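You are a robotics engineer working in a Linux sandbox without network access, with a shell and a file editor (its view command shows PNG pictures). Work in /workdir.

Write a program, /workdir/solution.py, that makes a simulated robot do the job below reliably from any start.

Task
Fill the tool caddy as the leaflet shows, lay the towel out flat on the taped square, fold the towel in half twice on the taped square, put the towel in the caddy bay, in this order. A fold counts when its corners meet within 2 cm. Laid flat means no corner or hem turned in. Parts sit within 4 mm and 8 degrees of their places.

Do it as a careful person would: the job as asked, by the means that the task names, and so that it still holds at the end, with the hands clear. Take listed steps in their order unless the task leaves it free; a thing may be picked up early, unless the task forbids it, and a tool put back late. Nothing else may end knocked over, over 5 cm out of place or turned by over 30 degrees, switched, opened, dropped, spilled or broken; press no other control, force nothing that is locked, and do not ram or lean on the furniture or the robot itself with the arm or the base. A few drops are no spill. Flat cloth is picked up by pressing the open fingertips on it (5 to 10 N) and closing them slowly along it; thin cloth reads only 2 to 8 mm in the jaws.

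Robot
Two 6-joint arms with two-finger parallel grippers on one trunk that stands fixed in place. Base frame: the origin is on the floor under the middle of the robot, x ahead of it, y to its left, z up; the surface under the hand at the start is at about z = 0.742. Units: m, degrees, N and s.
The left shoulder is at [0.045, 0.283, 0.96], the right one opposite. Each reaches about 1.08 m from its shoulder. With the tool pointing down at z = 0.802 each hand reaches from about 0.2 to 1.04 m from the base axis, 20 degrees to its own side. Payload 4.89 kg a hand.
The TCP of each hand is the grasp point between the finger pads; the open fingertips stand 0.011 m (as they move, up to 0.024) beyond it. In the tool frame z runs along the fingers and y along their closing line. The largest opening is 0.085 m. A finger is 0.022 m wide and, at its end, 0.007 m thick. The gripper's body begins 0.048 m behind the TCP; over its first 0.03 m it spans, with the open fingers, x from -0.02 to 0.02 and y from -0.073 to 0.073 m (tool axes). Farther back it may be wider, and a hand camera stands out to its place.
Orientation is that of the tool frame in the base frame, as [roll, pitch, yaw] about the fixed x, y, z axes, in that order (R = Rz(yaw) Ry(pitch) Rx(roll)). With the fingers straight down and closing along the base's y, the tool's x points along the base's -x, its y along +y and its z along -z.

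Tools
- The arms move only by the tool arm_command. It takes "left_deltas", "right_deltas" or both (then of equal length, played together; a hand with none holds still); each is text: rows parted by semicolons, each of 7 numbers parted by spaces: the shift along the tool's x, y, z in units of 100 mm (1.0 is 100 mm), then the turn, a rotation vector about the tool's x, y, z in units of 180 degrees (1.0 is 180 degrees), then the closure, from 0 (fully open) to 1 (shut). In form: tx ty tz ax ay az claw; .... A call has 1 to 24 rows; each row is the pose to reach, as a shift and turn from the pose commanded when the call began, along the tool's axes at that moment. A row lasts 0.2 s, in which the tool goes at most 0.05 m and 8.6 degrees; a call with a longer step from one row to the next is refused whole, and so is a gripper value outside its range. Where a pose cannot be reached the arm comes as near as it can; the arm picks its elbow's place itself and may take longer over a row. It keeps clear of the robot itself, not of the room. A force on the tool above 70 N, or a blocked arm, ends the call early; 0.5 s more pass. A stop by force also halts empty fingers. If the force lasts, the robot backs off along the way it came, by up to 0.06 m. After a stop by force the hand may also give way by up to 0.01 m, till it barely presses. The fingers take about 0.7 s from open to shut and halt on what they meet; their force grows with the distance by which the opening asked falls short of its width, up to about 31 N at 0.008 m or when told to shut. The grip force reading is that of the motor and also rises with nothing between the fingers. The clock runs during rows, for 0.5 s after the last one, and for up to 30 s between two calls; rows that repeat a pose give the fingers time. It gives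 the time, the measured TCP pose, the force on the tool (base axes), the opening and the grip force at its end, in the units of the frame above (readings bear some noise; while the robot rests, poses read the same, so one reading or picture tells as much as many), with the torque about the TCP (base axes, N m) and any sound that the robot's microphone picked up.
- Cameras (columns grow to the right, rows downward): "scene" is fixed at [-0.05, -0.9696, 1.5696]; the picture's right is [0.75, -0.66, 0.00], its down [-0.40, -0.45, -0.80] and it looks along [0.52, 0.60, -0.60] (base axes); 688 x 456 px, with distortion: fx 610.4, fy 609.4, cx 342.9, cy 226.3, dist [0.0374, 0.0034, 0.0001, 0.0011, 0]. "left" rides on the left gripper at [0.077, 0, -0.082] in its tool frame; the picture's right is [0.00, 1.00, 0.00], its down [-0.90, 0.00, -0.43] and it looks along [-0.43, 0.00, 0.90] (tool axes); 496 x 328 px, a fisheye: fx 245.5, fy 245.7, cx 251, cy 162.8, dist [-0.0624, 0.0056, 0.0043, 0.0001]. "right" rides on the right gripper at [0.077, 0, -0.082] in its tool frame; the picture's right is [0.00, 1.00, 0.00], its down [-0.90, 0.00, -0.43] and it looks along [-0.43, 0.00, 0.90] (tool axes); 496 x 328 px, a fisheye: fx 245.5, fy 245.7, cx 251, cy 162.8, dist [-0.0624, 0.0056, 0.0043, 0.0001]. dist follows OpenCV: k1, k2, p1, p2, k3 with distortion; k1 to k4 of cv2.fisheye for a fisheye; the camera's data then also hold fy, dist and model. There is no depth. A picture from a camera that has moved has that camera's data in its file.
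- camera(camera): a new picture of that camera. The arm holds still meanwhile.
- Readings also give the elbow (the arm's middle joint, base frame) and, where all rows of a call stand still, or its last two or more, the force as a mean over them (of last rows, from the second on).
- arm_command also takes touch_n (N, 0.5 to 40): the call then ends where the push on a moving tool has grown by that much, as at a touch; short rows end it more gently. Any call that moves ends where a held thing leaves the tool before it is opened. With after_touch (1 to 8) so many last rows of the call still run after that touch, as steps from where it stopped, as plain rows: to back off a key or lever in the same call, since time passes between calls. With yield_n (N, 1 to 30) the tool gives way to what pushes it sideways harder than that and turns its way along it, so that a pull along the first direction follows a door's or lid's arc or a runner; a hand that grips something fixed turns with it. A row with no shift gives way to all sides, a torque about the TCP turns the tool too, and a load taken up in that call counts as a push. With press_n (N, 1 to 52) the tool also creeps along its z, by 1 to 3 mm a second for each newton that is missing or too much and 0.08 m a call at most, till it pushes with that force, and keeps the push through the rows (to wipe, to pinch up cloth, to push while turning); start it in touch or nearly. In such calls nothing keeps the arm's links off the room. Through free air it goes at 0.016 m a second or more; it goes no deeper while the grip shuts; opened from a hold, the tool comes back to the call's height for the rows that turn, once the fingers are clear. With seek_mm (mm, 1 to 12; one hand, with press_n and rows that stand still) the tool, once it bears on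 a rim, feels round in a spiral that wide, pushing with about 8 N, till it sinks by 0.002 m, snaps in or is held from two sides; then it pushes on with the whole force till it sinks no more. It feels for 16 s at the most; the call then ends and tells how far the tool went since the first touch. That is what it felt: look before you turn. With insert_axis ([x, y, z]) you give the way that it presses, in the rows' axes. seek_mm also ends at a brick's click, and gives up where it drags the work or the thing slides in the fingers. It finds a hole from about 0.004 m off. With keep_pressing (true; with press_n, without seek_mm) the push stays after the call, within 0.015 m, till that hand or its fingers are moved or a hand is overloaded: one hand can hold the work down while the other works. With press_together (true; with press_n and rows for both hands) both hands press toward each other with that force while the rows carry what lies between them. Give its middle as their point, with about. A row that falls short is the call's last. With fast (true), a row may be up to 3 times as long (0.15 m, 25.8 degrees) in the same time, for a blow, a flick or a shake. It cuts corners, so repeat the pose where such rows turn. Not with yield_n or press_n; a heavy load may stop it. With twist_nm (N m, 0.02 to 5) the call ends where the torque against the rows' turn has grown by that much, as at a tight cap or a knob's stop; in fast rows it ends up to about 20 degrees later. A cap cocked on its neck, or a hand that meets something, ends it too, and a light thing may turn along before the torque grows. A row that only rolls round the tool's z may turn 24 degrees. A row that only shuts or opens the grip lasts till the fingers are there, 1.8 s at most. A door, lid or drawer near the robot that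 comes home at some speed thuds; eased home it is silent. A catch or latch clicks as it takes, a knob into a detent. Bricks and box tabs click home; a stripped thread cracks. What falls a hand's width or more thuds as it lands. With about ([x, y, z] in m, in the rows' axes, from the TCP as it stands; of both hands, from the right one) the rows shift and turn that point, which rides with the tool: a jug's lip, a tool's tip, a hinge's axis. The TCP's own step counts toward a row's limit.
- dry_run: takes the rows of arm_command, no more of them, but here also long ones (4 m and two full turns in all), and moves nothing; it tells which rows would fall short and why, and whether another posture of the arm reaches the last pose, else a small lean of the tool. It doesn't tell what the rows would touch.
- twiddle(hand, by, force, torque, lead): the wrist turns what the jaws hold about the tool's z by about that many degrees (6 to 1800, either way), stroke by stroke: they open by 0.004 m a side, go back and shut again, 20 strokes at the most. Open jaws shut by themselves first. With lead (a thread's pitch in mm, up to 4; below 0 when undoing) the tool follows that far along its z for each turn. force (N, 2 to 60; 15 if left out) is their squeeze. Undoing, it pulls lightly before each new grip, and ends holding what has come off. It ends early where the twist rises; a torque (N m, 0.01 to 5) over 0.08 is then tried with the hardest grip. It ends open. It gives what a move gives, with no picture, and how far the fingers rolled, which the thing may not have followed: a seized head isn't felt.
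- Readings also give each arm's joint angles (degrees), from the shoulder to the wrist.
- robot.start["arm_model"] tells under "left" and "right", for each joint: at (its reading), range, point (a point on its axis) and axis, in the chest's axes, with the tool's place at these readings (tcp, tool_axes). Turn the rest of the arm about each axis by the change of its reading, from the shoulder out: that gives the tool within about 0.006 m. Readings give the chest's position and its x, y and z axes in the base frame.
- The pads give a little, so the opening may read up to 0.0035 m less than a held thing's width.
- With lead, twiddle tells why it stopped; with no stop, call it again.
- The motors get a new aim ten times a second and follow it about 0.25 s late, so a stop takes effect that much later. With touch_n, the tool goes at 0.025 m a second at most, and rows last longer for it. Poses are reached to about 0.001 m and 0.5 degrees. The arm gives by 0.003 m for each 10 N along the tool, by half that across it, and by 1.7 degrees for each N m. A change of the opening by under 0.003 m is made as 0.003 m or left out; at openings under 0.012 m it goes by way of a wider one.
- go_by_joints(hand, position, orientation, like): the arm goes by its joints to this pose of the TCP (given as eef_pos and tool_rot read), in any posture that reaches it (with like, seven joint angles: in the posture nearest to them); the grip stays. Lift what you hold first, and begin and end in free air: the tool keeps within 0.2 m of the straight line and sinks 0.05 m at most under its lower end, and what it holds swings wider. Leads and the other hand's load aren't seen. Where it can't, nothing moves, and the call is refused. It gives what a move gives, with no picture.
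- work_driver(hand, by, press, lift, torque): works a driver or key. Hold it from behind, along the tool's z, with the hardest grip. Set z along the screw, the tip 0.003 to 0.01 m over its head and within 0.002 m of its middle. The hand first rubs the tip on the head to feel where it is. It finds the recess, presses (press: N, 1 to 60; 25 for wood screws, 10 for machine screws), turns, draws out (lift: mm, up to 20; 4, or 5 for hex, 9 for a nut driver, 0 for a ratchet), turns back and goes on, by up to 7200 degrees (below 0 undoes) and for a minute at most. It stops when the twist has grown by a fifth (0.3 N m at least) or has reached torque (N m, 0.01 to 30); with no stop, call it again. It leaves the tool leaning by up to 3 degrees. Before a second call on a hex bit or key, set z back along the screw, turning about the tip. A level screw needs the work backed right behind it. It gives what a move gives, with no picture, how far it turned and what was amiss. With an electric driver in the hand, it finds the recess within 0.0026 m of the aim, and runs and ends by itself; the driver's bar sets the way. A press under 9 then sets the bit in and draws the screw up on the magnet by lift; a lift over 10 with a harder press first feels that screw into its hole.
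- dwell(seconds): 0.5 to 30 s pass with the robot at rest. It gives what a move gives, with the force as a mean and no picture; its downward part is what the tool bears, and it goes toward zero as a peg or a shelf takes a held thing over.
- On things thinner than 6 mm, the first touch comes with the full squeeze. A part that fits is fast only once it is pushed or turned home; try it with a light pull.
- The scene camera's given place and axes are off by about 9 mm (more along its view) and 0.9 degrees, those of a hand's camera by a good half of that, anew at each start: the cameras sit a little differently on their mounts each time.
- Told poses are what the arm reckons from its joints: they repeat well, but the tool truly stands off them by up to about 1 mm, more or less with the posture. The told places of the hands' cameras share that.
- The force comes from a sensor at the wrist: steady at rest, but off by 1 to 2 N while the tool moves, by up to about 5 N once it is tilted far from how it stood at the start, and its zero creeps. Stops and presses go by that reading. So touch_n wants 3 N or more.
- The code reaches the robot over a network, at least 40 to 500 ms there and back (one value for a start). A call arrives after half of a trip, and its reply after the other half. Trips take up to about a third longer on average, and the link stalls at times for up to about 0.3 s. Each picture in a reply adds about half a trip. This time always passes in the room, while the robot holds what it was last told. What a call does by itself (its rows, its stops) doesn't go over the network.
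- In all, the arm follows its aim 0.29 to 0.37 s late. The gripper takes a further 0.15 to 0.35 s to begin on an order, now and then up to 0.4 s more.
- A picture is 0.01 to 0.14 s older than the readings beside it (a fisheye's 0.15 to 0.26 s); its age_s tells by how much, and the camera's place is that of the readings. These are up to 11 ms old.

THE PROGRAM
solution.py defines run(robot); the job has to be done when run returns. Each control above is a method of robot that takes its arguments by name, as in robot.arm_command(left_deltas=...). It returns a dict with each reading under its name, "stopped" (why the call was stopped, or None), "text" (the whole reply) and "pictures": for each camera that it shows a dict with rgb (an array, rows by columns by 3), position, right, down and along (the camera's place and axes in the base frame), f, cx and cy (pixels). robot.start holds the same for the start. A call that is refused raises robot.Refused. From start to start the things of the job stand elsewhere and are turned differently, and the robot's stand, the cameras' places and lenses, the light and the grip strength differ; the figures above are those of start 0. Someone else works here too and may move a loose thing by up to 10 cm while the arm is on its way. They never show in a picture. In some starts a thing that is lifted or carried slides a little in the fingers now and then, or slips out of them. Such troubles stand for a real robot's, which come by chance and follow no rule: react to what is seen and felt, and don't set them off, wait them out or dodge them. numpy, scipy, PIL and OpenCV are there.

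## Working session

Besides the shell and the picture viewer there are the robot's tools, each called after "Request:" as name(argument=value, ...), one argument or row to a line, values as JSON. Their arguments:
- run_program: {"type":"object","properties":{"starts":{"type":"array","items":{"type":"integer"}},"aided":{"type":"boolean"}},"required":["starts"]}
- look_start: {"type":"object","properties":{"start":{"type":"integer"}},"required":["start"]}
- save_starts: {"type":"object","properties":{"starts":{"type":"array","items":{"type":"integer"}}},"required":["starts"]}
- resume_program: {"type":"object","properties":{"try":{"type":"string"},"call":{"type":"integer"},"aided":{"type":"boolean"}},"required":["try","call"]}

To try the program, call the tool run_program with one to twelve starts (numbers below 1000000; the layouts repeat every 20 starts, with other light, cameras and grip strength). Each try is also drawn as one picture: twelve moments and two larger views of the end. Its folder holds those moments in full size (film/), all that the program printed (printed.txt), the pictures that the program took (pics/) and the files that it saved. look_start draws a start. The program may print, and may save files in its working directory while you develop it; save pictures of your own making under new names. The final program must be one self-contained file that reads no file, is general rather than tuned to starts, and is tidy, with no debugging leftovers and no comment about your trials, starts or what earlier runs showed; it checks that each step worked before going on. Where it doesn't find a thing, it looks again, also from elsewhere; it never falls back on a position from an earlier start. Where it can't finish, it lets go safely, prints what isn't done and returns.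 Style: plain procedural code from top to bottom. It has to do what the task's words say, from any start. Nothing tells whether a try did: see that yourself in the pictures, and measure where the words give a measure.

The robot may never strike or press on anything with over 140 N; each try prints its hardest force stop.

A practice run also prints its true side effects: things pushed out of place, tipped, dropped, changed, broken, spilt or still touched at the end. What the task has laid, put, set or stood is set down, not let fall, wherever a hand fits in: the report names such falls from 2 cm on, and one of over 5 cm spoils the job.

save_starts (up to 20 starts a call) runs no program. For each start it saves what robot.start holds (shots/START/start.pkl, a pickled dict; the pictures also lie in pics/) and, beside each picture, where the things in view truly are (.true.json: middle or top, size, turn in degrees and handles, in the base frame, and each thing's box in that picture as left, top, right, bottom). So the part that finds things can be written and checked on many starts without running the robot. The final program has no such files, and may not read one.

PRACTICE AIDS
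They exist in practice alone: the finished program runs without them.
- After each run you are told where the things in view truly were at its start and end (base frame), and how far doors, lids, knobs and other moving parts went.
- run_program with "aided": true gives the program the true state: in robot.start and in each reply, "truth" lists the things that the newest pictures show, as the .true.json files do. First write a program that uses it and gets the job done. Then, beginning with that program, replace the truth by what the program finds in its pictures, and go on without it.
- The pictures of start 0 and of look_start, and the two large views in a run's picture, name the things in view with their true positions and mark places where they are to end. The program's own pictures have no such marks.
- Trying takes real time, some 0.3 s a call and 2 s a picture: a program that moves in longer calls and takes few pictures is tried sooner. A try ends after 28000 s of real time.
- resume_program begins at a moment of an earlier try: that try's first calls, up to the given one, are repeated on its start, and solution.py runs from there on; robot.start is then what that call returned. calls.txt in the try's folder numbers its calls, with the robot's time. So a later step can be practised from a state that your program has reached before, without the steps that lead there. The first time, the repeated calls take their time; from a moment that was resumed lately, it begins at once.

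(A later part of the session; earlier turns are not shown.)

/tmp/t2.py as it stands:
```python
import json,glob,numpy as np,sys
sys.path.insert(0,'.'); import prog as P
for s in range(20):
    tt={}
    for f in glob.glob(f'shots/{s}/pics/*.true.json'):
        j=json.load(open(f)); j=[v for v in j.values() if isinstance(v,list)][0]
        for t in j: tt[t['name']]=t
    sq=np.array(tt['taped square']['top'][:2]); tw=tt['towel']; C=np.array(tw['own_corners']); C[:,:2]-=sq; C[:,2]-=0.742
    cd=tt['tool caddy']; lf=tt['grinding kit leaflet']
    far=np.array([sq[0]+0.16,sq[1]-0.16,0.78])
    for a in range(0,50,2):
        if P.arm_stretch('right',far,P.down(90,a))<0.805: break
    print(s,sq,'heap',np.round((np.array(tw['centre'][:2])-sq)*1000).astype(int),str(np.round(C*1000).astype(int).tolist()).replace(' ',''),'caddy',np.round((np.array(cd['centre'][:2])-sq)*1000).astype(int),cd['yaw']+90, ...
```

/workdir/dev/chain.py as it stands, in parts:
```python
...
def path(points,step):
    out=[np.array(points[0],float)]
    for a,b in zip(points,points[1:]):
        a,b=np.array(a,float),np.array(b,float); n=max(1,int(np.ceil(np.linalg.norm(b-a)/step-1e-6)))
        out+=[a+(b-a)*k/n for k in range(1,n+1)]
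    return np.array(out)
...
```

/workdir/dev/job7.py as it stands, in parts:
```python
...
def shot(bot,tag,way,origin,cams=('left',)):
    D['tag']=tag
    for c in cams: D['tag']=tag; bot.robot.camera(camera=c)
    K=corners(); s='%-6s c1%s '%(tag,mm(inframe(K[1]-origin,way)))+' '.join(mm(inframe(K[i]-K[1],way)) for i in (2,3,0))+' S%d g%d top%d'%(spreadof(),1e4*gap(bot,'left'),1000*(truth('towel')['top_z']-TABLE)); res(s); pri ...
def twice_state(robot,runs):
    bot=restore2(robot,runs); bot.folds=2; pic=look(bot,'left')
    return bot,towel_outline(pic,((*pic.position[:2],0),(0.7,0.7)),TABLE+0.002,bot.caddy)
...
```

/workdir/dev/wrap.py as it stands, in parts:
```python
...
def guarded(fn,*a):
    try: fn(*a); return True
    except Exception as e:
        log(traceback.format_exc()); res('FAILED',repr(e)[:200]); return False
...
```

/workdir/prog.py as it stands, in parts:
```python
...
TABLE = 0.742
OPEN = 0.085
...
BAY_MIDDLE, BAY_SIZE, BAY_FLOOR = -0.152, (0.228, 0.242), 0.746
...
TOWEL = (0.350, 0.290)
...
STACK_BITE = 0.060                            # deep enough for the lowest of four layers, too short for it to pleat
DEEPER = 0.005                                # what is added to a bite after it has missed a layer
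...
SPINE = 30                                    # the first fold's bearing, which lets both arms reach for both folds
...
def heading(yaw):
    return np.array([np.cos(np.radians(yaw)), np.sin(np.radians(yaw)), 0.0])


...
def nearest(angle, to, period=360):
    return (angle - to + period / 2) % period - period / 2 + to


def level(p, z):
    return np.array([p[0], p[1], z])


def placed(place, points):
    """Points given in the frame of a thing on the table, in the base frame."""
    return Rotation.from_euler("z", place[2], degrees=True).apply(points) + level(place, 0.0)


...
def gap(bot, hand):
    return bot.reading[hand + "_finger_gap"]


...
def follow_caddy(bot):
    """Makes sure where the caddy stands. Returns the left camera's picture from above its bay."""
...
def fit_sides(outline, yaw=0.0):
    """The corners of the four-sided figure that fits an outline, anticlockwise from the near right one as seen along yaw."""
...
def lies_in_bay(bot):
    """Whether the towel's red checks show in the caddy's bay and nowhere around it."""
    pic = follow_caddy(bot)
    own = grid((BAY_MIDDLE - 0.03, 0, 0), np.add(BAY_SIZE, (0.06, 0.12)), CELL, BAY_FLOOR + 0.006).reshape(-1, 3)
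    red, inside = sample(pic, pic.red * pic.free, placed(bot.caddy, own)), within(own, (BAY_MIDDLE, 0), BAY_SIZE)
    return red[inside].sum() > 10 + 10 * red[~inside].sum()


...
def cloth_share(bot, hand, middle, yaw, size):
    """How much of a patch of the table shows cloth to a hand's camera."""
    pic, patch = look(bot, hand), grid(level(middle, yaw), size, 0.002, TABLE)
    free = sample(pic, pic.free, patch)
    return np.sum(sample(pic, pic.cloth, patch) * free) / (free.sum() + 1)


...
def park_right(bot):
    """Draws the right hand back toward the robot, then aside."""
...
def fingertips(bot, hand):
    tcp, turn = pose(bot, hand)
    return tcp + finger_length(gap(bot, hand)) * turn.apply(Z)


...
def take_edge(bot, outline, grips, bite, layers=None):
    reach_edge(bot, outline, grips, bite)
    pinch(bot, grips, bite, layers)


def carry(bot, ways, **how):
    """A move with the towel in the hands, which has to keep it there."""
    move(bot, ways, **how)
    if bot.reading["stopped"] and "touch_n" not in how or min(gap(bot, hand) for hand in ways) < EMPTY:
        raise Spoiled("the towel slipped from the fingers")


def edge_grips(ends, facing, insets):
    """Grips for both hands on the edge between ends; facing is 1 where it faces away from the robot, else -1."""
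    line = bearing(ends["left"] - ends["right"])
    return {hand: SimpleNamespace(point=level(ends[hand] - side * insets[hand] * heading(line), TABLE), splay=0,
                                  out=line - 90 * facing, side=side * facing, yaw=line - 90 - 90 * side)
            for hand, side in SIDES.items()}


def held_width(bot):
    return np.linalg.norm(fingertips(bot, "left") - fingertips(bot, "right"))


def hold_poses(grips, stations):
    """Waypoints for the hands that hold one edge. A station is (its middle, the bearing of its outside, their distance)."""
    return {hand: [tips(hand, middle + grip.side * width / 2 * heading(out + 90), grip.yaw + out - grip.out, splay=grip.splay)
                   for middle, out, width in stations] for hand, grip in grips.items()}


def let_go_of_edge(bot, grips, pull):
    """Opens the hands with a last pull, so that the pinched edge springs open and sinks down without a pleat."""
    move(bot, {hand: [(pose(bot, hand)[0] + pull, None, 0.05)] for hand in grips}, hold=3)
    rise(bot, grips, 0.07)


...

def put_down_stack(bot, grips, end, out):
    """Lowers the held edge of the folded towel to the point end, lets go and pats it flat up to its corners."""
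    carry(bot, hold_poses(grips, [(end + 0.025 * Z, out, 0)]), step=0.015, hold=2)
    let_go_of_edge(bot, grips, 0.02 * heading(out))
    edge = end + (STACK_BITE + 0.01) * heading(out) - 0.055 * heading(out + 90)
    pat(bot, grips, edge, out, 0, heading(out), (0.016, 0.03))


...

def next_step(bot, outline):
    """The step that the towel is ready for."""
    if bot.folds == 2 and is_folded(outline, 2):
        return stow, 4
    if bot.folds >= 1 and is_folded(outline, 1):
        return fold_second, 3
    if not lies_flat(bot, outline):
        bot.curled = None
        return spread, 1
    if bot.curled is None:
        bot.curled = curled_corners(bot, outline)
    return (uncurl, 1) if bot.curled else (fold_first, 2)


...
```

```bash
cd /workdir; cat dev/job5.py; cat dev/res.sh; for r in 079 ; do bash dev/res.sh $r; done
```

```text
import sys; sys.path.insert(0,'/workdir/dev')
from job4 import *
def harness(robot,fill=False):
    shutil.copy('/workdir/prog.py','prog_used.py')
    st=P.start
    def start(r): D['bot']=b=st(r); return b
    P.start=start
    P.print=lambda *a:res('PRINT',*a)
    op=P.pinch
    def spyp(bot,G,b,*a):
        try: op(bot,G,b,*a)
        finally: NOTE.append('g'+mm(np.array([gap(bot,h) for h in G])*10))
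    P.pinch=spyp
    lay_spies()
    ll=P.cloth_share
    def spyl(bot,h,*a):
        D['tag']='lifted' if h=='left' else 'arc'; v=ll(bot,h,*a); NOTE.append('share%.2f z%s'%(v,mm(np.sort(corners()[:,2]-TABLE)[0 if h=='left' else 2:][:1]))); return v
    P.cloth_share=spyl
    sc=P.sight_corner
    def spyc(*a):
        v=sc(*a)
        if v is None: NOTE.append('miss'+a[1][0])
        return v
    P.sight_corner=spyc
    fc=P.fill_caddy
    def fill_(bot):
        if fill: fc(bot); parts(bot)
        else: hop(bot,'left',np.array([0.45,0.45,1.05]),down(0)); calibrate_right(bot); hop(bot,'right',np.array([0.40,-0.40,1.05]),down(45))
    P.fill_caddy=fill_
    vt=P.view_towel
    def spyv(bot,*a): D['tag']=['look','once','twice'][bot.folds]; return vt(bot,*a)
    P.view_towel=spyv
    ns=P.next_step
    def spyn(bot,o):
        step,k=ns(bot,o); name='->'+step.__name__
        if bot.folds==2: stack('TWICE',D.get('way',30),name)
        elif bot.folds==1:
            K=corners(); q=fit_sides(o,30); u=heading(bearing(K[1]-K[0])-90)
            once('ONCE','len',mm([(K[1]-q[2])@u,(K[0]-q[3])@u]),'at',mm((q.mean(0)-bot.square)[:2]),name)
        elif bot.creases: res('lay',state().split(' ',4)[4],'a%.3f'%(P.area(o)/np.prod(TOWEL)),*notes(),name)
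        elif bot.drawn_out: NOTE.append('drawn')
        if k==2:
            D.pop('order',0); K=corners(); q=fit_sides(o); D['order']=[int(np.linalg.norm(K-c,axis=1).argmin()) for c in q[[0,3,2,1]]]
        return step,k
    P.next_step=spyn
    lb=P.lies_in_bay
    def spyb(bot):
        D['tag']='bay'; v=lb(bot)
        stack('BAY',D.get('way',90),v,'centre',mm(relative(bot.caddy,np.array(truth('towel')['centre']))[:2]-[BAY_MIDDLE,0]),'t%d'%bot.reading['clock']); return v
    P.lies_in_bay=spyb
    nc=P.curled_corners
    def spyk(bot,o):
        D['tag']='slant'; v=nc(bot,o); NOTE.append("curl%s"%"".join(h[0] for h in v)); return v
    P.curled_corners=spyk
    if D.get('pats'):
        pt=P.pat
        def spyt(bot,G,e,out,w,a,backs=(0.03,0.016)):
            if sys._getframe(1).f_code.co_name!='put_down_stack': return pt(bot,G,e,out,w,a,backs)
            for b in backs:
                peek(bot,'prepat'); stack('pre%d'%(1000*b),out); pt(bot,G,e,out,w,a,(b,))
        P.pat=spyt
    guarded(P.run,Proxy(robot))
for f in $(ls runs/$1_start*/res.txt); do echo "$(head -1 $f | cut -d' ' -f1) $f"; done | sort -n | while read k f; do echo "[$(echo $f | sed 's/.*start//;s/\/.*//')] $(cat $f)"; done
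[540] parts [-2,2] [-1,2] [0,2] [0,1] [0,2] t160
lay z[1,1,1,2] open 0.98 top 12 a1.011 hem32 g[24,29] curl ->fold_first
  ONCE  [2,0,1] [3,7,-1] top 12 len [180,175] at [-24,-40] ->fold_second g[35,29]
  ONCE  [3,1,1] [2,3,0] top 12 len [178,172] at [-36,-53] ->fold_second g[77,24] share0.60 z[2]
  TWICE [1,-3,2] [-5,0,10] [-11,2,11] S12/15 ->stow g[48,97] share0.00 z[64]
  BAY   [8,4,5] [3,-1,9] [-1,-3,11] S11/12 True centre [5,-2] t412 g[64] share0.00 z[66]
PRINT The caddy is filled, and the towel lies in its bay, folded twice.
[541] parts [1,-1] [0,-2] [1,-1] [0,0] [0,-1] t173
lay z[2,1,1,1] open 0.98 top 11 a1.030 hem32 g[28,28] curl ->fold_first
  ONCE  [4,-2,0] [-4,1,2] top 15 len [178,182] at [-33,-35] ->fold_second g[37,32]
  TWICE [-2,-5,2] [-1,3,9] [-5,-2,12] S7/12 ->stow g[103,71] share0.00 z[54]
  BAY   [6,1,6] [6,4,11] [1,0,16] S7/11 True centre [4,-3] t397 g[69] share0.00 z[77]
PRINT The caddy is filled, and the towel lies in its bay, folded twice.
[542] parts [-1,2] [1,1] [0,1] [0,1] [-1,1] t187
lay z[2,12,1,7] open 0.99 top 12 a1.037 hem32 drawn hem32 g[32,24] curll ->uncurl
lay z[2,1,1,7] open 0.98 top 7 a1.047 g[27] ->fold_first
  ONCE  [4,0,1] [-7,6,15] top 16 len [181,176] at [39,38] ->fold_second g[24,36]
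  TWICE [1,-3,5] [2,0,12] [-3,-2,15] S5/12 ->stow g[48,72] share0.00 z[51]
  BAY   [2,-5,8] [-4,-8,11] [-9,-13,15] S15/17 True centre [2,-1] t461 g[68] share0.00 z[72]
PRINT The caddy is filled, and the towel lies in its bay, folded twice.
[543] parts [1,0] [1,-1] [-1,0] [0,-1] [0,0] t170
lay z[2,1,1,2] open 0.99 top 10 a1.025 hem32 g[27,24] curl ->fold_first
  ONCE  [2,-1,1] [-5,0,2] top 13 len [182,180] at [29,8] ->fold_second g[27,27]
  TWICE [0,-1,3] [2,1,11] [-5,-2,14] S7/13 ->stow g[105,59] share0.00 z[52]
  BAY   [-14,-20,5] [-10,-17,8] [-13,-20,12] S25/25 True centre [-2,-5] t402 g[73] share0.00 z[82]
PRINT The caddy is filled, and the towel lies in its bay, folded twice.
[544] parts [0,2] [0,1] [0,2] [0,1] [1,1] t174
lay z[1,1,2,1] open 0.98 top 9 a1.029 hem32 g[24,32] curl ->fold_first
  ONCE  [-1,2,1] [-4,1,2] top 10 len [181,180] at [34,-1] ->fold_second g[24,36]
  TWICE [2,1,3] [18,3,8] [11,0,11] S18/19 ->stow g[32,68] share0.00 z[56]
  BAY   [-2,-8,6] [11,-7,7] [6,-12,11] S13/14 True centre [-3,-2] t403 g[64] share0.00 z[70]
PRINT The caddy is filled, and the towel lies in its bay, folded twice.
[545] parts [1,0] [1,-1] [0,0] [0,0] [0,0] t166
lay z[2,1,1,3] open 0.98 top 12 a1.031 hem32 g[36,32] curl ->fold_first
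  ONCE  [2,-1,1] [-8,2,2] top 12 len [182,176] at [-27,-35] ->fold_second g[27,27]
  TWICE [-1,-2,2] [21,9,10] [9,7,14] S23/25 ->stow g[27,53] share0.00 z[57]
  TWICE [3,4,3] [23,16,10] [18,11,10] S28/29 ->stow g[65] share0.99 z[1]
  BAY   [8,6,5] [25,13,11] [23,6,11] S28/28 True centre [-1,-1] t419 g[77] share0.00 z[81]
PRINT The caddy is filled, and the towel lies in its bay, folded twice.
[546] parts [0,2] [0,0] [0,1] [0,1] [2,0] t199
lay z[1,1,1,2] open 0.97 top 11 a1.015 hem32 drawn hem32 g[23,23] curl ->fold_first
  ONCE  [1,2,1] [-2,6,2] top 12 len [180,179] at [-28,-29] ->fold_second g[39,39]
  ONCE  [1,1,2] [-1,2,4] top 13 len [179,175] at [-40,-39] ->fold_second g[88,31] share0.62 z[2]
  TWICE [2,-1,2] [-6,1,12] [-16,-1,12] S17/20 ->stow g[60,109] share0.00 z[64]
  BAY   [8,2,5] [3,1,11] [-3,-5,13] S13/15 True centre [-4,-1] t536 g[68] share0.00 z[65]
PRINT The caddy is filled, and the towel lies in its bay, folded twice.
[547] parts [0,0] [0,0] [1,1] [0,1] [0,0] t184
lay z[1,1,1,2] open 0.98 top 11 a1.029 hem32 drawn hem32 g[25,29] curl ->fold_first
  ONCE  [5,-2,0] [-5,-2,1] top 16 len [178,180] at [-22,-11] ->fold_second g[29,29]
  TWICE [-2,-6,1] [1,2,12] [-7,-2,12] S9/13 ->stow g[84,44] share0.00 z[54]
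  BAY   [-2,-8,5] [-1,-4,11] [-7,-9,14] S12/15 True centre [2,0] t440 g[80] share0.00 z[70]
PRINT The caddy is filled, and the towel lies in its bay, folded twice.
[548] parts [1,0] [-1,0] [0,-1] [1,0] [0,0] t182
lay z[1,1,1,2] open 0.98 top 10 a1.034 hem32 g[24,29] curl ->fold_first
  ONCE  [1,2,1] [-1,3,2] top 11 len [181,178] at [-18,-34] ->fold_second g[24,48]
  TWICE [2,-1,3] [6,2,10] [0,11,9] S12/13 ->stow g[97,53] share0.00 z[56]
  BAY   [6,1,7] [7,2,9] [2,4,11] S7/8 True centre [1,-2] t399 g[73] share0.00 z[70]
PRINT The caddy is filled, and the towel lies in its bay, folded twice.
[549] parts [-1,1] [-1,2] [0,1] [0,1] [0,1] t199
lay z[1,1,1,2] open 0.99 top 11 a1.035 hem32 g[24,24] curl ->fold_first
  ONCE  [2,2,1] [0,4,2] top 11 len [180,179] at [33,-36] ->fold_second g[24,29]
  TWICE [2,-2,3] [4,-7,10] [-1,-1,16] S8/15 ->stow g[51,61] share0.00 z[55]
  BAY   [7,-3,7] [3,-13,10] [3,-10,13] S13/14 True centre [1,-1] t444 g[48] share0.26 z[78]
PRINT The caddy is filled, and the towel lies in its bay, folded twice.
[550] parts [1,0] [0,-1] [-1,0] [0,-1] [0,0] t203
lay z[1,4,1,2] open 0.98 top 9 a1.026 hem32 g[23,30] curll ->uncurl
lay z[1,1,1,2] open 0.99 top 7 a1.040 g[27] ->fold_first
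  ONCE  [-7,3,2] [-4,1,2] top 9 len [184,180] at [-22,-29] ->fold_second g[23,23]
  TWICE [3,7,5] [4,2,10] [-5,-2,13] S11/13 ->stow g[46,49] share0.00 z[57]
  BAY   [7,9,7] [3,-4,11] [-4,-7,14] S19/21 True centre [-2,1] t473 g[72] share0.00 z[82]
PRINT The caddy is filled, and the towel lies in its bay, folded twice.
[551] parts [-1,1] [-1,1] [0,1] [-1,1] [0,0] t177
lay z[2,1,1,2] open 0.99 top 14 a1.030 hem32 g[29,32] curl ->fold_first
  ONCE  [-2,1,1] [-2,4,2] top 10 len [179,180] at [-17,-38] ->fold_second g[29,29]
  TWICE [2,1,2] [-1,-4,9] [-5,-5,12] S9/13 ->stow g[48,67] share0.00 z[56]
  BAY   [9,7,5] [6,-4,9] [2,-7,18] S15/20 True centre [-7,3] t410 g[60] share0.00 z[69]
PRINT The caddy is filled, and the towel lies in its bay, folded twice.
```

```bash
cd /workdir; ls runs | grep ^080; ls runs/080_start*/ | head -20; cat dev/o40.py; cat dev/o41.py; grep -n "stow" dev/job[1-4].py dev/job.py 2>/dev/null | head -20
```

```text
080_start612
080_start613
080_start614
080_start615
080_start616
080_start617
080_start618
080_start619
080_start622
080_start623
080_start625
080_start626
runs/080_start612/:
calls.txt
film
film.png
pics
printed.txt
solution.py

runs/080_start613/:
calls.txt
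film
film.png
pics
printed.txt
solution.py

runs/080_start614/:
calls.txt
film
film.png
import sys,glob,json,cv2,numpy as np
# o40.py cols scale run:index[,index]  (raw left pictures of unaided runs; negative index from the end)
cols=int(sys.argv[1]); sc=float(sys.argv[2]); ims=[]
for a in sys.argv[3:]:
    run,idx=a.split(':'); cam='left'
    fs=sorted(glob.glob('/workdir/runs/%s/pics/*.png'%run))
    for i in idx.split(','):
        f=[f for f in fs if f.split('/')[-1].startswith(i+'_')][0] if int(i)>0 else fs[int(i)]
        im=cv2.imread(f)[20:300,100:400]; im=cv2.resize(im,None,fx=sc,fy=sc,interpolation=cv2.INTER_CUBIC if sc>1 else cv2.INTER_AREA)
        cv2.putText(im,run[-3:]+' '+f.split('/')[-1][:-4],(3,14),0,0.45,(0,255,255),1); ims.append(im)
while len(ims)%cols: ims.append(np.zeros_like(ims[0]))
cv2.imwrite('/workdir/v/a.png',np.vstack([np.hstack(ims[i:i+cols]) for i in range(0,len(ims),cols)]))
import sys,glob,pickle; sys.path.insert(0,'/workdir'); sys.path.insert(0,'/workdir/dev')
from prog import *
def pic_of(f,mount=None):
    d=pickle.load(open(f,'rb')); h=d['cam']; r=d['r']
    return d,describe(d['pic'],d['mount'] if mount is None else mount,d['gain'],np.array(r[h+'_eef_pos']),Rotation.from_euler('xyz',r[h+'_tool_rot'],degrees=True),r[h+'_finger_gap'])
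if __name__=='__main__':
  ims=[]; seen=set()
  for dr in sorted(glob.glob('/workdir/runs/079_start*'))+sorted(glob.glob('/workdir/runs/071_start*')):
    s=int(dr.split('start')[1])
    if s%20 in seen: continue
    seen.add(s%20)
    fs=sorted(glob.glob(dr+'/p*_left_calibrate_left.pkl')); last=pickle.load(open(sorted(glob.glob(dr+'/p*_left_*.pkl'))[-1],'rb'))
    d,pic=pic_of(fs[1],last['mount']); sq=[t for t in d['truth'] if t['name']=='taped square'][0]['top']
    ys=np.arange(0.20,0.30,0.0005); xs=np.arange(-0.30,0.25,0.001)
    G=np.stack(np.broadcast_arrays(sq[0]+xs[:,None],sq[1]+ys[None],TABLE),-1)
    im=np.dstack([sample(pic,pic.rgb[...,c],G) for c in (2,1,0)])
    prof=im[200:450].mean(0); g=np.abs(np.diff(gaussian_filter1d(prof,1.5,axis=0),axis=0)).sum(1)
    pk=[i for i in range(2,len(g)-2) if g[i]>0.012 and g[i]==g[i-2:i+3].max()]
    print(s,sq[:2],[round(1000*(ys[i]+0.00025),1) for i in pk])
    im=(im.clip(0,1)*255).astype(np.uint8)[:,::2].copy(); cv2.putText(im,str(s),(3,14),0,0.5,(0,255,255),1); ims.append(im)
  cv2.imwrite('/workdir/v/a.png',np.hstack(ims))
dev/job2.py:35:    stow(bot,o); park_right(bot); bay=placed(bot.caddy,[BAY_MIDDLE,0,TABLE]); D['tag']='bay'; look_from(bot,'left',bay+0.3*Z,0,-12,OPEN)
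dev/job3.py:35:    stow(bot,o); park_right(bot); bay=placed(bot.caddy,[BAY_MIDDLE,0,TABLE]); D['tag']='bay'; look_from(bot,'left',bay+0.3*Z,0,-12,OPEN)
dev/job4.py:48:    P.stow(bot,o); park_right(bot); bay=placed(bot.caddy,[BAY_MIDDLE,0,TABLE]); D['tag']='bay'; look_from(bot,'left',bay+0.3*Z,0,-12,OPEN)
```

```bash
cd /workdir; grep -n "def stack" -A14 dev/job4.py; grep -n "def twice_state" -A22 dev/job*.py; grep -n "def ticket" -A10 dev/job*.py;  grep -n "def guarded" -A12 dev/job*.py; grep -n "def peek" -A8 dev/job*.py; for r in 088 071; do bash dev/res.sh $r | grep "^\[\|TWICE\|BAY" | cut -c1-150; done
```

```text
5:def stack(tag,way,*more):
6-    K=corners(); xy=int(1000*max(np.linalg.norm((a-b)[:2]) for a in K for b in K))
7-    res('  %-5s'%tag,*[mm(inframe(K[i]-level(K[1],TABLE),way)) for i in (2,3,0)],'S%d/%d'%(xy,spreadof()),*more,*notes())
8-def once(tag,*more):
9-    K=corners(); way=bearing(K[1]-K[0])-90; D['way']=way+90
10-    res('  %-5s'%tag,mm(inframe(K[2]-K[1],way)),mm(inframe(K[3]-K[0],way)),'top',int(1000*(truth('towel')['top_z']-TABLE)),*more,*notes())
11-def spies(pre=True):
12-    op=P.pinch
13-    def spyp(bot,G,b,*a): op(bot,G,b,*a); NOTE.append('g'+mm(np.array([gap(bot,h) for h in G])*10))
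14-    P.pinch=spyp
15-    lf=P.lies_flat
16-    def spyl(bot,o):
17-        v=lf(bot,o)
18-        if truth('towel')['lies_open']>0.45: res('lay',v,state().split(' ',4)[4],*notes())
19-        return v
dev/job7.py:7:def twice_state(robot,runs):
dev/job7.py-8-    bot=restore2(robot,runs); bot.folds=2; pic=look(bot,'left')
dev/job7.py-9-    return bot,towel_outline(pic,((*pic.position[:2],0),(0.7,0.7)),TABLE+0.002,bot.caddy)
dev/job7.py-10-def gather_test(bot,o,a,b,turn=0,opening=0.085,press=12,lift=0.09,unpress=10,final=None):
dev/job7.py-11-    q=fit_sides(o,SPINE); first=bearing(q[2]-q[1])-90; p=q[1]-a*heading(first)+b*heading(first+90); yaw=first-90+turn; h='left'
dev/job7.py-12-    org=level(corners()[1],TABLE)
dev/job7.py-13-    move(bot,{h:[tips(h,p+0.06*Z,yaw,opening,True)]},hold=2); shot(bot,'before',first,org)
dev/job7.py-14-    move(bot,{h:[tips(h,p+z*Z,yaw,opening,True) for z in (0.03,0.014,0.008,0.006)]},hold=2)
dev/job7.py-15-    move(bot,{h:[()]},rows=5,press_n=press)
dev/job7.py-16-    w=np.linspace(opening,0.02,int((opening-0.02)/0.0033)+1)
dev/job7.py-17-    move(bot,{h:[(None,None,x) for x in [*w[1:],0.0,0.0]]},hold=2,press_n=press)
dev/job7.py-18-    bot.reading=bot.robot.dwell(seconds=0.7); shot(bot,'pinch',first,org)
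dev/job7.py-19-    move(bot,{h:[tips(h,p+lift*Z,yaw,0,True)]},step=0.02,hold=4); shot(bot,'lift',first,org,('left','scene'))
dev/job7.py-20-    move(bot,{h:[tips(h,p+z*Z,yaw,0,True) for z in (0.04,0.02,0.007)]},step=0.015,hold=2)
dev/job7.py-21-    move(bot,{h:[()]},rows=4,press_n=unpress); shot(bot,'down',first,org)
dev/job7.py-22-    w=np.linspace(0.016,final or opening,int(((final or opening)-0.016)/0.0036)+1)
dev/job7.py-23-    move(bot,{h:[(None,None,x) for x in w]},hold=3,press_n=unpress)
dev/job7.py-24-    rise(bot,[h],0.10); move(bot,{h:[()]},hold=2); shot(bot,'after',first,org)
[644] 0
  TWICE [3,5,4] [5,4,11] [-3,1,11] S8/11 ->stow g[35,58] share0.00 z[54]
  TWICE [3,5,3] [4,5,11] [-3,0,11] S8/11 ->stow
  BAY   [0,4,19] [0,10,25] [-26,-8,17] S31/32 True centre [-9,32] t256 g[13]
[647] 1
  TWICE [5,-3,3] [5,-3,9] [1,3,10] S7/10 ->stow g[55,65] share0.00 z[58]
  TWICE [5,-2,3] [6,-2,10] [2,2,10] S6/11 ->stow
  TWICE [6,-3,3] [5,-2,10] [1,2,10] S7/10 ->stow g[0]
  TWICE [5,-2,3] [6,-2,10] [1,2,10] S7/11 ->stow g[0]
  BAY   [2,-4,6] [1,1,18] [-34,-14,15] S38/38 True centre [-4,16] t290 g[41]
[643] 2
  TWICE [3,-2,3] [6,2,9] [-1,1,12] S7/11 ->stow g[36,60] share0.00 z[51]
  TWICE [3,-2,3] [6,1,9] [-1,0,12] S7/11 ->stow
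  TWICE [3,-1,2] [6,5,11] [-15,-5,12] S22/22 ->spread g[5]
[655] 3
  TWICE [5,2,2] [8,6,9] [4,2,12] S9/12 ->stow g[80,64] share0.00 z[54]
  TWICE [5,2,2] [8,5,9] [2,2,12] S9/12 ->stow
  TWICE [5,2,2] [8,5,9] [2,2,12] S9/12 ->stow
  BAY   [-1,1,7] [-4,12,16] [-31,-9,15] S34/34 True centre [-13,21] t265 g[24]
[659] 4
  TWICE [3,-2,3] [0,-7,10] [-4,-1,16] S7/15 ->stow g[51,63] share0.00 z[56]
  TWICE [3,-3,3] [0,-7,10] [-4,-1,17] S7/16 ->stow
  BAY   [-1,-2,6] [-3,-3,17] [-35,-10,20] S36/39 True centre [-3,20] t233 g[48]
[653] 5
  TWICE [-2,-1,2] [5,12,13] [-3,8,9] S15/18 ->stow g[42,57] share0.00 z[56]
  TWICE [-2,-2,2] [4,12,13] [-3,7,9] S14/18 ->stow
  BAY   [-2,-1,6] [1,14,17] [-29,-3,14] S33/33 True centre [-4,17] t256 g[34]
[657] 6
  TWICE [-8,16,3] [-9,23,18] [-20,-1,6] S26/29 ->stow g[43,32] share0.09 z[51]
  TWICE [-8,17,3] [-9,23,18] [-19,-1,7] S25/29 ->stow
  BAY   [-7,18,7] [-13,24,25] [-30,-6,7] S34/39 True centre [-5,15] t292 g[24]
[640] 7
  TWICE [-2,1,3] [4,9,11] [-4,6,13] S10/14 ->stow g[52,64] share0.00 z[55]
  TWICE [-1,1,3] [4,9,10] [-4,6,13] S9/14 ->stow
  BAY   [-2,1,7] [-1,12,18] [-32,-3,14] S34/34 True centre [1,18] t291 g[64]
[648] 8
  TWICE [2,1,2] [4,5,10] [-4,0,11] S9/11 ->stow g[36,56] share0.00 z[56]
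  TWICE [2,1,2] [4,5,10] [-3,-1,11] S9/11 ->stow
  BAY   [-1,1,7] [0,9,17] [-30,-6,13] S34/34 True centre [1,18] t230 g[53]
[652] 9
  TWICE [4,-1,3] [9,9,9] [7,12,14] S14/19 ->stow g[43,59] share0.00 z[54]
  TWICE [4,-2,3] [10,11,9] [7,12,15] S14/20 ->stow
  BAY   [3,-1,3] [3,15,10] [-7,12,13] S16/18 False centre [-10,228] t299 g[17]
  TWICE [3,-1,3] [3,15,10] [-7,12,13] S16/18 ->stow
  TWICE [3,-1,3] [6,14,10] [-4,14,13] S16/19 ->stow
  BAY   [0,-2,7] [-2,15,15] [-19,6,17] S21/23 True centre [-9,5] t351 g[53]
[642] 10
  TWICE [-5,4,4] [-5,13,14] [-13,1,15] S14/18 ->stow g[49,65] share0.00 z[55]
  TWICE [-4,4,3] [-5,12,14] [-13,0,15] S14/18 ->stow
  BAY   [-4,4,8] [-6,15,21] [-29,-6,17] S30/31 True centre [13,-9] t311 g[15]
[650] 11
  TWICE [-1,-8,2] [8,6,12] [-1,19,8] S27/27 ->stow g[84,41] share0.00 z[53]
  TWICE [0,-8,2] [8,6,12] [0,16,9] S24/25 ->stow
  TWICE [0,-9,2] [7,5,12] [-2,15,10] S24/25 ->stow g[0]
  BAY   [-1,-9,5] [0,6,17] [-32,-1,16] S32/33 True centre [-4,14] t245 g[20]
[405] lay z[1,1,1,3] open 0.97 top 12 a1.029 hem32 g[34,34] curl0 ->fold_first
  TWICE [6,4,1] [10,-4,7] [11,-1,13] S11/16 ->stow g[49,30] share0.00 z[61]
  BAY   [15,14,5] [19,4,5] [19,3,7] S20/20 True centre [1,-1] t260 g[68] share0.00 z[67]
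[409] lay z[2,1,1,2] open 0.99 top 10 a1.027 hem32 g[27,27] curl0 ->fold_first
  TWICE [4,-3,3] [8,-6,9] [4,-4,13] S10/13 ->stow g[60,60] share0.00 z[56]
  BAY   [10,-1,8] [10,-9,9] [8,-12,14] S14/16 True centre [3,0] t244 g[77] share0.00 z[74]
[419] lay z[1,1,1,2] open 0.97 top 10 a1.023 hem32 g[29,29] curl0 ->fold_first
  TWICE [3,-2,3] [7,0,8] [3,4,11] S7/11 ->stow g[52,61] share0.00 z[56]
  BAY   [12,7,7] [11,5,10] [5,-1,15] S13/14 True centre [0,-3] t267 g[72] share0.00 z[66]
[421] lay z[1,1,1,2] open 0.98 top 11 a1.038 hem32 g[40,29] curl0 ->fold_first
  TWICE [6,0,3] [10,1,9] [4,0,11] S10/12 ->stow g[43,60] share0.00 z[56]
  BAY   [12,6,6] [12,4,10] [7,-2,12] S13/13 True centre [-7,0] t250 g[72] share0.00 z[71]
[423] lay z[2,1,1,2] open 0.98 top 8 a1.037 hem32 g[23,27] curl0 ->fold_first
  TWICE [5,9,2] [11,4,11] [4,0,14] S12/15 ->stow g[34,65] share0.00 z[57]
  TWICE [6,12,1] [16,7,5] [10,-4,8] S17/17 ->stow g[65] share0.97 z[3]
  BAY   [15,9,5] [35,8,9] [35,3,10] S35/35 True centre [-2,-12] t297 g[84] share0.00 z[79]
[430] lay z[1,4,1,3] open 0.98 top 10 a1.025 hem32 g[24,32] curl0 ->fold_first
  TWICE [6,2,2] [12,3,9] [3,3,14] S12/14 ->stow g[48,68] share0.00 z[53]
  BAY   [17,15,5] [16,14,10] [12,10,12] S22/22 True centre [0,2] t247 g[80] share0.00 z[75]
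[432] lay z[1,5,2,2] open 0.98 top 11 a1.031 hem32 g[24,24] curl1 ->spread
  TWICE [4,1,2] [9,0,7] [3,5,13] S8/13 ->stow g[53,41] share0.00 z[67]
  BAY   [10,1,6] [5,-2,9] [3,2,15] S10/11 True centre [-2,-2] t340 g[65] share0.04 z[58]
[460] lay z[1,1,1,1] open 0.99 top 13 a1.021 hem32 drawn hem32 g[24,28] curl0 ->fold_first
  TWICE [5,3,1] [8,-1,7] [6,5,10] S8/11 ->stow g[43,32] share0.00 z[64]
  BAY   [13,7,5] [5,-3,8] [4,-2,10] S14/14 True centre [9,2] t266 g[56] share0.38 z[63]
[502] lay z[2,13,1,10] open 0.97 top 13 a1.049 hem32 drawn hem32 g[29,36] curl1 ->spread
  TWICE [22,-10,1] [30,-14,1] [5,-3,23] S33/35 ->stow g[109,39] share0.00 z[56]
  BAY   [23,-8,5] [29,-18,5] [25,-10,18] S33/33 True centre [8,7] t494 g[65] share0.00 z[59]
[522] lay z[2,14,1,14] open 0.97 top 14 a1.035 hem32 drawn hem32 g[31,31] curl1 ->spread
  TWICE [23,-17,1] [16,-18,3] [17,12,16] S30/33 ->stow g[59,31] share0.00 z[58]
  BAY   [30,-7,5] [23,-16,5] [18,3,25] S31/31 True centre [-2,-10] t468 g[67] share0.00 z[65]
[527] lay z[1,1,1,3] open 0.98 top 11 a1.034 hem32 drawn hem32 g[28,32] curl0 ->fold_first
  TWICE [7,2,2] [11,1,9] [4,3,12] S10/13 ->stow g[53,73] share0.00 z[62]
  BAY   [17,10,5] [18,8,6] [14,6,11] S19/19 True centre [-9,0] t290 g[66] share0.00 z[67]
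[546] lay z[1,1,1,2] open 0.99 top 14 a1.031 hem32 drawn hem32 g[23,29] curl0 ->fold_first
  TWICE [2,4,2] [0,-6,10] [-6,-5,14] S12/17 ->stow g[52,65] share0.00 z[57]
  BAY   [19,7,5] [18,-7,7] [15,-7,10] S19/19 True centre [-11,1] t312 g[60] share0.00 z[65]
```

```bash
cd /workdir; sed -n 1,6p dev/job7.py; grep -n "def restore2" -A14 dev/job*.py; grep -n "def shot" -A8 dev/job*.py;  grep -n "def ticket" -A8 dev/*.py | head -12; grep -n "def peek" -A6 dev/*.py | head; sed -n 165,190p dev/job8.py; sed -n 172,207p prog.py; sed -n 664,676p prog.py
```

```text
import sys; sys.path.insert(0,'/workdir/dev')
from job6 import *
def shot(bot,tag,way,origin,cams=('left',)):
    D['tag']=tag
    for c in cams: D['tag']=tag; bot.robot.camera(camera=c)
    K=corners(); s='%-6s c1%s '%(tag,mm(inframe(K[1]-origin,way)))+' '.join(mm(inframe(K[i]-K[1],way)) for i in (2,3,0))+' S%d g%d top%d'%(spreadof(),1e4*gap(bot,'left'),1000*(truth('towel')['top_z']-TABLE)); res(s); print(s)
dev/job6.py:35:def restore2(robot,runs):
dev/job6.py-36-    import re
dev/job6.py-37-    def near(f): return min(np.abs(np.array(eval(m))-robot.start['left_eef_pos']).max() for m in re.findall(r' l (\[[^\]]*\])',open(f).read()))
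dev/job6.py-38-    f=min(glob.glob('/workdir/runs/%s/log.txt'%runs),key=near)
dev/job6.py-39-    dr=os.path.dirname(f); bot=begin(robot); bot.reading=robot.start
dev/job6.py-40-    for g in sorted(glob.glob(dr+'/p*.pkl')):
dev/job6.py-41-        d=pickle.load(open(g,'rb'))
dev/job6.py-42-        for t in d['truth']: D['truth'].setdefault(t['name'],t)
dev/job6.py-43-        if 'gain' in d: bot.mount[d['cam']]=d['mount']; bot.gain[d['cam']]=d['gain']
dev/job6.py-44-    t=truth('taped square'); bot.square=np.r_[(t.get('top') or t['centre'])[:2],0.0]; bot.caddy=tcaddy()
dev/job6.py-45-    for h in HANDS: bot.opening[h]=0.0 if gap(bot,h)<0.013 else min(OPEN,gap(bot,h))
dev/job6.py-46-    bot.source=dr.split('/')[-1]; return bot
dev/job6.py-47-def snap(bot,tag,way,origin):
dev/job6.py-48-    D['tag']=tag; bot.robot.camera(camera='left'); K=corners()
dev/job6.py-49-    s='%-6s c1%s '%(tag,mm(inframe(K[1]-origin,way)))+' '.join(mm(inframe(K[i]-level(K[1],origin[2]),way)) for i in (2,3,0))+' S%d'%spreadof(); res(s); print(s)
dev/job7.py:3:def shot(bot,tag,way,origin,cams=('left',)):
dev/job7.py-4-    D['tag']=tag
dev/job7.py-5-    for c in cams: D['tag']=tag; bot.robot.camera(camera=c)
dev/job7.py-6-    K=corners(); s='%-6s c1%s '%(tag,mm(inframe(K[1]-origin,way)))+' '.join(mm(inframe(K[i]-K[1],way)) for i in (2,3,0))+' S%d g%d top%d'%(spreadof(),1e4*gap(bot,'left'),1000*(truth('towel')['top_z']-TABLE)); res(s); print(s)
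dev/job7.py-7-def twice_state(robot,runs):
dev/job7.py-8-    bot=restore2(robot,runs); bot.folds=2; pic=look(bot,'left')
dev/job7.py-9-    return bot,towel_outline(pic,((*pic.position[:2],0),(0.7,0.7)),TABLE+0.002,bot.caddy)
dev/job7.py-10-def gather_test(bot,o,a,b,turn=0,opening=0.085,press=12,lift=0.09,unpress=10,final=None):
dev/job7.py-11-    q=fit_sides(o,SPINE); first=bearing(q[2]-q[1])-90; p=q[1]-a*heading(first)+b*heading(first+90); yaw=first-90+turn; h='left'
dev/lib0.py:105:def ticket(tag):
dev/lib0.py-106-    for k in range(100):
dev/lib0.py-107-        try: os.close(os.open(f'/tmp/ticket_{tag}_{k}',os.O_CREAT|os.O_EXCL)); return k
dev/lib0.py-108-        except FileExistsError: pass
dev/lib0.py-109-def pinch2(T,bite=0.04,op=0.06,F=7,stay=True,z0=TABLE,n=8):
dev/lib0.py-110-    """T: hand -> (edge point, inward unit u, yaw). inner finger lands `bite` inside the edge."""
dev/lib0.py-111-    G={h:(np.array(c)+u*(bite-op/2))*[1,1,0]+Z*(z0+tipz(op)+0.006) for h,(c,u,y) in T.items()}
dev/lib0.py-112-    move('over',**{h:[(G[h]+0.06*Z,down(T[h][2]),claw(op)),(G[h]+0.02*Z,),(G[h],)] for h in T})
dev/lib0.py-113-    move('press',**{h:(None,) for h in T},rows=4,opts=dict(press_n=F))
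--
dev/wrap.py:60:def ticket(tag):
dev/wrap.py-61-    for k in range(100):
dev/t2.py:13:def peek(bot,tag='peek'): D['tag']=tag; look(bot,'left')
dev/t2.py-14-def tcaddy():
dev/t2.py-15-    t=truth('tool caddy'); a=t['yaw']+90; return np.r_[(np.array(t['centre'])+0.115*heading(a))[:2],a]
dev/t2.py-16-def seen(bot,tag,c,h): D['tag']=tag; return P.find_towel(bot,c,h)
dev/t2.py-17-def spy_pinch():
dev/t2.py-18-    """logs how far the corners moved in each pinch"""
dev/t2.py-19-    orig=P.pinch
--
dev/tw.py:116:def peek(bot,tag='peek'): D['tag']=tag; look(bot,'left')
dev/tw.py-117-def quad(bot,pic,z=0.002,caddy=None,region=None):
    move(bot,{h:[(None,None,0.03)]},hold=3)
    move(bot,{h:[sidelong(end+0.04*A+0.025*Z,out,45,0.03)]},step=0.012,hold=1)
    D['tag']='bay'; look_from(bot,'left',bay+0.3*Z,0,-12,OPEN); stack('BAY',out); print(open('res.txt').read().splitlines()[-1])
def back_test(bot,o):
    import prog_080 as Q
    Q.follow_caddy=lambda bot:None; Q.lies_in_bay=lambda bot:True; Q.still_there=lambda *a:True; Q.cloth_share=lambda *a:0
    out=nearest(bot.caddy[2],0,90); A=heading(out); bay=placed(bot.caddy,[BAY_MIDDLE,0,BAY_FLOOR]); pt=Q.pat; op=Q.pinch
    def pinch(*a): op(*a); shot(bot,'pinch',30,bay)
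    def pat(*a):
        move(bot,{'left':[()]},hold=1); shot(bot,'let go',out,bay)
        P.slide(bot,bay-0.035*A,bay-0.07*A,[out]*2); shot(bot,'slid',out,bay)
        a=list(a); a[2]=a[2]-0.035*A; pt(*a); shot(bot,'pat',out,bay)
    Q.pat=pat; Q.pinch=pinch; Q.stow(bot,o)
    return paths


def move(bot, ways, step=0.045, rows=1, hold=0, **options):
    """Moves the hands through waypoints (TCP place, orientation, opening; None or left out keeps it).

    Returns False where a touch, a force or the arm's reach cut the move short.
    """
    paths = {hand: path + path[-1:] * hold for hand, path in plan_rows(bot, ways, step, rows).items()}
    for first in range(0, len(paths[next(iter(ways))]) - 1, 24):
        deltas = {}
        for hand, path in paths.items():
            origin, back = path[first][0], path[first][1].inv()
            lines = []
            for p, turn, opening in path[first + 1:first + 25]:
                row = [*back.apply(p - origin) * 10, *(back * turn).as_rotvec() / np.pi, np.clip(1 - opening / OPEN, 0, 1)]
                lines.append(" ".join("%.5f" % v for v in row))
                bot.opening[hand] = opening
            deltas[hand + "_deltas"] = ";".join(lines)
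        bot.reading = bot.robot.arm_command(**deltas, **options)
        short = max(np.linalg.norm(pose(bot, hand)[0] - path[:first + 25][-1][0]) for hand, path in paths.items())
        if bot.reading["stopped"] or "out of reach" in bot.reading["text"] and short > 0.02:
            return False
    return True


def travel(bot, ways, **how):
    """A move through free air, which has to arrive. It goes on where cloth only came off an open finger."""
    for _ in range(3):
        if move(bot, ways, **how):
            return
        if "left the tool" not in str(bot.reading["stopped"]):
            break
    raise Blocked("an arm was stopped on its way")




def follow_caddy(bot):
    """Makes sure where the caddy stands. Returns the left camera's picture from above its bay."""
    for height in (0.30, 0.42, 0.36, 0.30):
        pic = look_from(bot, "left", placed(bot.caddy, [BAY_MIDDLE, 0, TABLE + height]), 0, -12, OPEN)
        if shows_caddy(pic, bot.caddy):
            return pic
        caddy = find_caddy(pic)
        bot.caddy = bot.caddy if caddy is None else caddy
    raise Unfinished("the caddy was not found")
```

```bash
cd /workdir; cat > dev/e3.py <<'EOF'
s=open('/workdir/dev/prog_080.py').read()
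a=s.index('def put_down_stack'); b=s.index('def next_step')
new='''def put_down_stack(bot, grips, end, out, width):
    """Lowers the held edge of the folded towel to the point end, lets go and pats it flat up to its corners."""
    carry(bot, hold_poses(grips, [(end + 0.025 * Z, out, width)]), step=0.015, hold=2)
    let_go_of_edge(bot, grips, 0.02 * heading(out))
    edge = end + (STACK_BITE + 0.01) * heading(out) - 0.014 * heading(out + 90)
    pat(bot, grips, edge, out, 0.12, heading(out), (0.016, 0.03))


def stow(bot, outline):
    """Lifts the folded towel by its four hems and lays it into the bay. If one stays behind, it puts the others back."""
    follow_caddy(bot)
    corners, bite = fit_sides(outline, SPINE), min(STACK_BITE + DEEPER * bot.misses, OPEN - 0.016)
    grips = edge_grips({"left": corners[2], "right": corners[1]}, 1, {"left": 0.032, "right": 0.044})
    grips["left"].splay = 20
    take_edge(bot, outline, grips, bite, 4)
    first, out, width = grips["left"].out, nearest(bot.caddy[2], 0, 90), held_width(bot)
    tip = (fingertips(bot, "left") + fingertips(bot, "right")) / 2
    back, ahead, hang = -heading(first), heading(out), TOWEL[1] / 2 - bite
    way = tip + 0.04 * Z + 0.01 * back, tip + 0.07 * Z + 0.035 * back
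    carry(bot, hold_poses(grips, [(point, first, width) for point in way]), step=0.02, hold=3)
    if cloth_share(bot, "right", corners[1] + 0.035 * back + 0.017 * heading(first + 90), first, (0.016, 0.016)) > 0.55:
        put_down_stack(bot, grips, level(tip, TABLE), first, width)
        bot.misses += 1
        return corners.mean(axis=0), 0.30
    foot = placed(bot.caddy, [BAY_MIDDLE, 0, BAY_FLOOR]) + 0.006 * heading(out + 90) - TOWEL[1] / 4 * ahead
    lifted = tip + hang * (Z + 0.6 * back)
    way = (lifted, first, width), (lifted + 0.07 * Z, first, width), (foot + (hang + 0.07) * Z, out, width)
    carry(bot, hold_poses(grips, way), step=0.025, hold=3)
    way = foot + (hang + 0.01) * Z, foot + hang * (0.55 * ahead + 0.75 * Z)
    carry(bot, hold_poses(grips, [(point, out, width) for point in way]), step=0.015)
    put_down_stack(bot, grips, foot + hang * ahead, out, width)
    park_right(bot)
    return None if lies_in_bay(bot) else (bot.square, 0.46)


'''
open('/workdir/prog.py','w').write(s[:a]+new+s[b:])
EOF
python3 dev/e3.py
cat > dev/job9.py <<'EOF'
import sys; sys.path.insert(0,'/workdir/dev')
from job7 import *
def two_test(bot,o):
    P.follow_caddy=lambda bot:None; P.lies_in_bay=lambda bot:True; P.still_there=lambda *a:True; P.park_right=lambda bot:None
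    out=nearest(bot.caddy[2],0,90); bay=placed(bot.caddy,[BAY_MIDDLE,0,BAY_FLOOR]); pt=P.pat; op=P.pinch; cs=P.cloth_share
    def share(*a):
        v=cs(*a); print('share',v,mm(corners()[:,2]-TABLE)); return 0
    def pinch(*a): op(*a); shot(bot,'pinch',30,bay,('right',)); print(gap(bot,'right'))
    def pat(*a):
        shot(bot,'let go',out,bay,('right',))
        pt(*a); shot(bot,'pat',out,bay,('right',))
    P.pat=pat; P.pinch=pinch; P.cloth_share=share; P.stow(bot,o)
EOF
cat > solution.py <<'EOF'
import sys; sys.path.insert(0,'/workdir/dev')
from job9 import *
def go(robot):
    bot,o=twice_state(robot,'071*'); two_test(bot,o)
def run(robot): guarded(go,robot)
EOF
python3 -c "
import sys; sys.path.insert(0,'/workdir/dev'); import job9; print(job9.P.__file__)"
```

```text
/workdir/prog.py
```

Request:
resume_program(
  try="071_start430",
  call=116,
  aided=true,
)

```text
start 430: the program ran to its end; ended at 202 s after 3 calls; force stops 0; side effects: none; picture: runs/093_start430/film.png
truly, at the start (base frame, m): tool caddy middle [0.629, -0.278, 0.756], turned -94.0 degrees; agate mortar middle [0.527, -0.475, 0.761], turned -90.0 degrees; brass sieve middle [0.6, -0.475, 0.76], turned -90.0 degrees; agate pestle middle [0.658, -0.475, 0.783], turned -90.0 degrees; powder brush middle [0.709, -0.475, 0.797], turned -90.0 degrees; micro spatula middle [0.76, -0.475, 0.802], turned -90.0 degrees; towel middle [0.677, 0.07, 0.758], its own corners [[0.62, 0.022, 0.743], [0.6, 0.106, 0.754], [0.714, 0.229, 0.743], [0.776, -0.017, 0.743]], 36% lying open; taped square top [0.7, 0.11, 0.742], turned -90.0 degrees; caddy bay top [0.593, -0.275, 0.746], turned -94.0 degrees; white drying tray middle [0.64, -0.475, 0.754], turned -90.0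 degrees; grinding kit leaflet middle [0.972, -0.339, 0.875], turned -87.0 degrees
truly, at the end (base frame, m): tool caddy middle [0.629, -0.278, 0.756], turned -94.0 degrees; agate mortar middle [0.527, -0.475, 0.761], turned -90.0 degrees; brass sieve middle [0.6, -0.475, 0.76], turned -90.0 degrees; agate pestle middle [0.658, -0.475, 0.783], turned -90.0 degrees; powder brush middle [0.709, -0.475, 0.797], turned -90.0 degrees; micro spatula middle [0.76, -0.475, 0.802], turned -90.0 degrees; towel middle [0.74, 0.117, 0.746], its own corners [[0.843, 0.088, 0.756], [0.842, 0.084, 0.743], [0.846, 0.089, 0.744], [0.85, 0.093, 0.751]], 27% lying open; taped square top [0.7, 0.11, 0.742], turned -90.0 degrees; caddy bay top [0.593, -0.275, 0.746], turned -94.0 degrees
```

```bash
cd /workdir; cat runs/093_start430/printed.txt; cat runs/093_start430/res.txt; cat runs/093_start430/calls.txt | tail -5 | cut -c1-400; cat runs/093_start430/log.txt | cut -c1-500
```

```text
FAILED Blocked('an arm was stopped on its way')
115 196.2 s arm_command
116 196.3 s camera
117 196.4 s camera
118 197.5 s arm_command
119 202.3 s arm_command
  1   pic 1 left twice_state
  2  197.5    7 hover              l [0.7656,0.1128,0.9458] F[0.2,0.4,0.2] gap 0.0852 g0 | r [0.3992,-0.4714,1.0187] F[-0.4,-0.5,-0.3] gap 0.0852 g0  
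  3  202.3   19 hover              l [0.7424,0.2007,0.8274] F[-4.6,5.1,-3.9] gap 0.0751 g0 | r [0.8048,0.1161,0.862] F[4.1,-4.6,3.5] gap 0.0751 g0  ['right hand out of reach, approached as far as the arm can: row 20 (row 20: the arm would meet the other arm; short by 0.013 m and 5.0 degrees)']
Traceback (most recent call last):
  File "/workdir/dev/wrap.py", line 57, in guarded
    try: fn(*a); return True
         ~~^^^^
  File "solution.py", line 4, in go
    bot,o=twice_state(robot,'071*'); two_test(bot,o)
                                     ~~~~~~~~^^^^^^^
  File "/workdir/dev/job9.py", line 12, in two_test
    P.pat=pat; P.pinch=pinch; P.cloth_share=share; P.stow(bot,o)
                                                   ~~~~~~^^^^^^^
  File "/workdir/prog.py", line 1308, in stow
    take_edge(bot, outline, grips, bite, 4)
    ~~~~~~~~~^^^^^^^^^^^^^^^^^^^^^^^^^^^^^^
  File "/workdir/prog.py", line 1077, in take_edge
    reach_edge(bot, outline, grips, bite)
    ~~~~~~~~~~^^^^^^^^^^^^^^^^^^^^^^^^^^^
  File "/workdir/prog.py", line 1071, in reach_edge
    hover(bot, grips, bite)
    ~~~~~^^^^^^^^^^^^^^^^^^
  File "/workdir/prog.py", line 1032, in hover
    travel(bot, ways, hold=2)
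    ~~~~~~^^^^^^^^^^^^^^^^^^^
  File "/workdir/prog.py", line 205, in travel
    raise Blocked("an arm was stopped on its way")
prog.Blocked: an arm was stopped on its way

## FAILED Blocked('an arm was stopped on its way')
```

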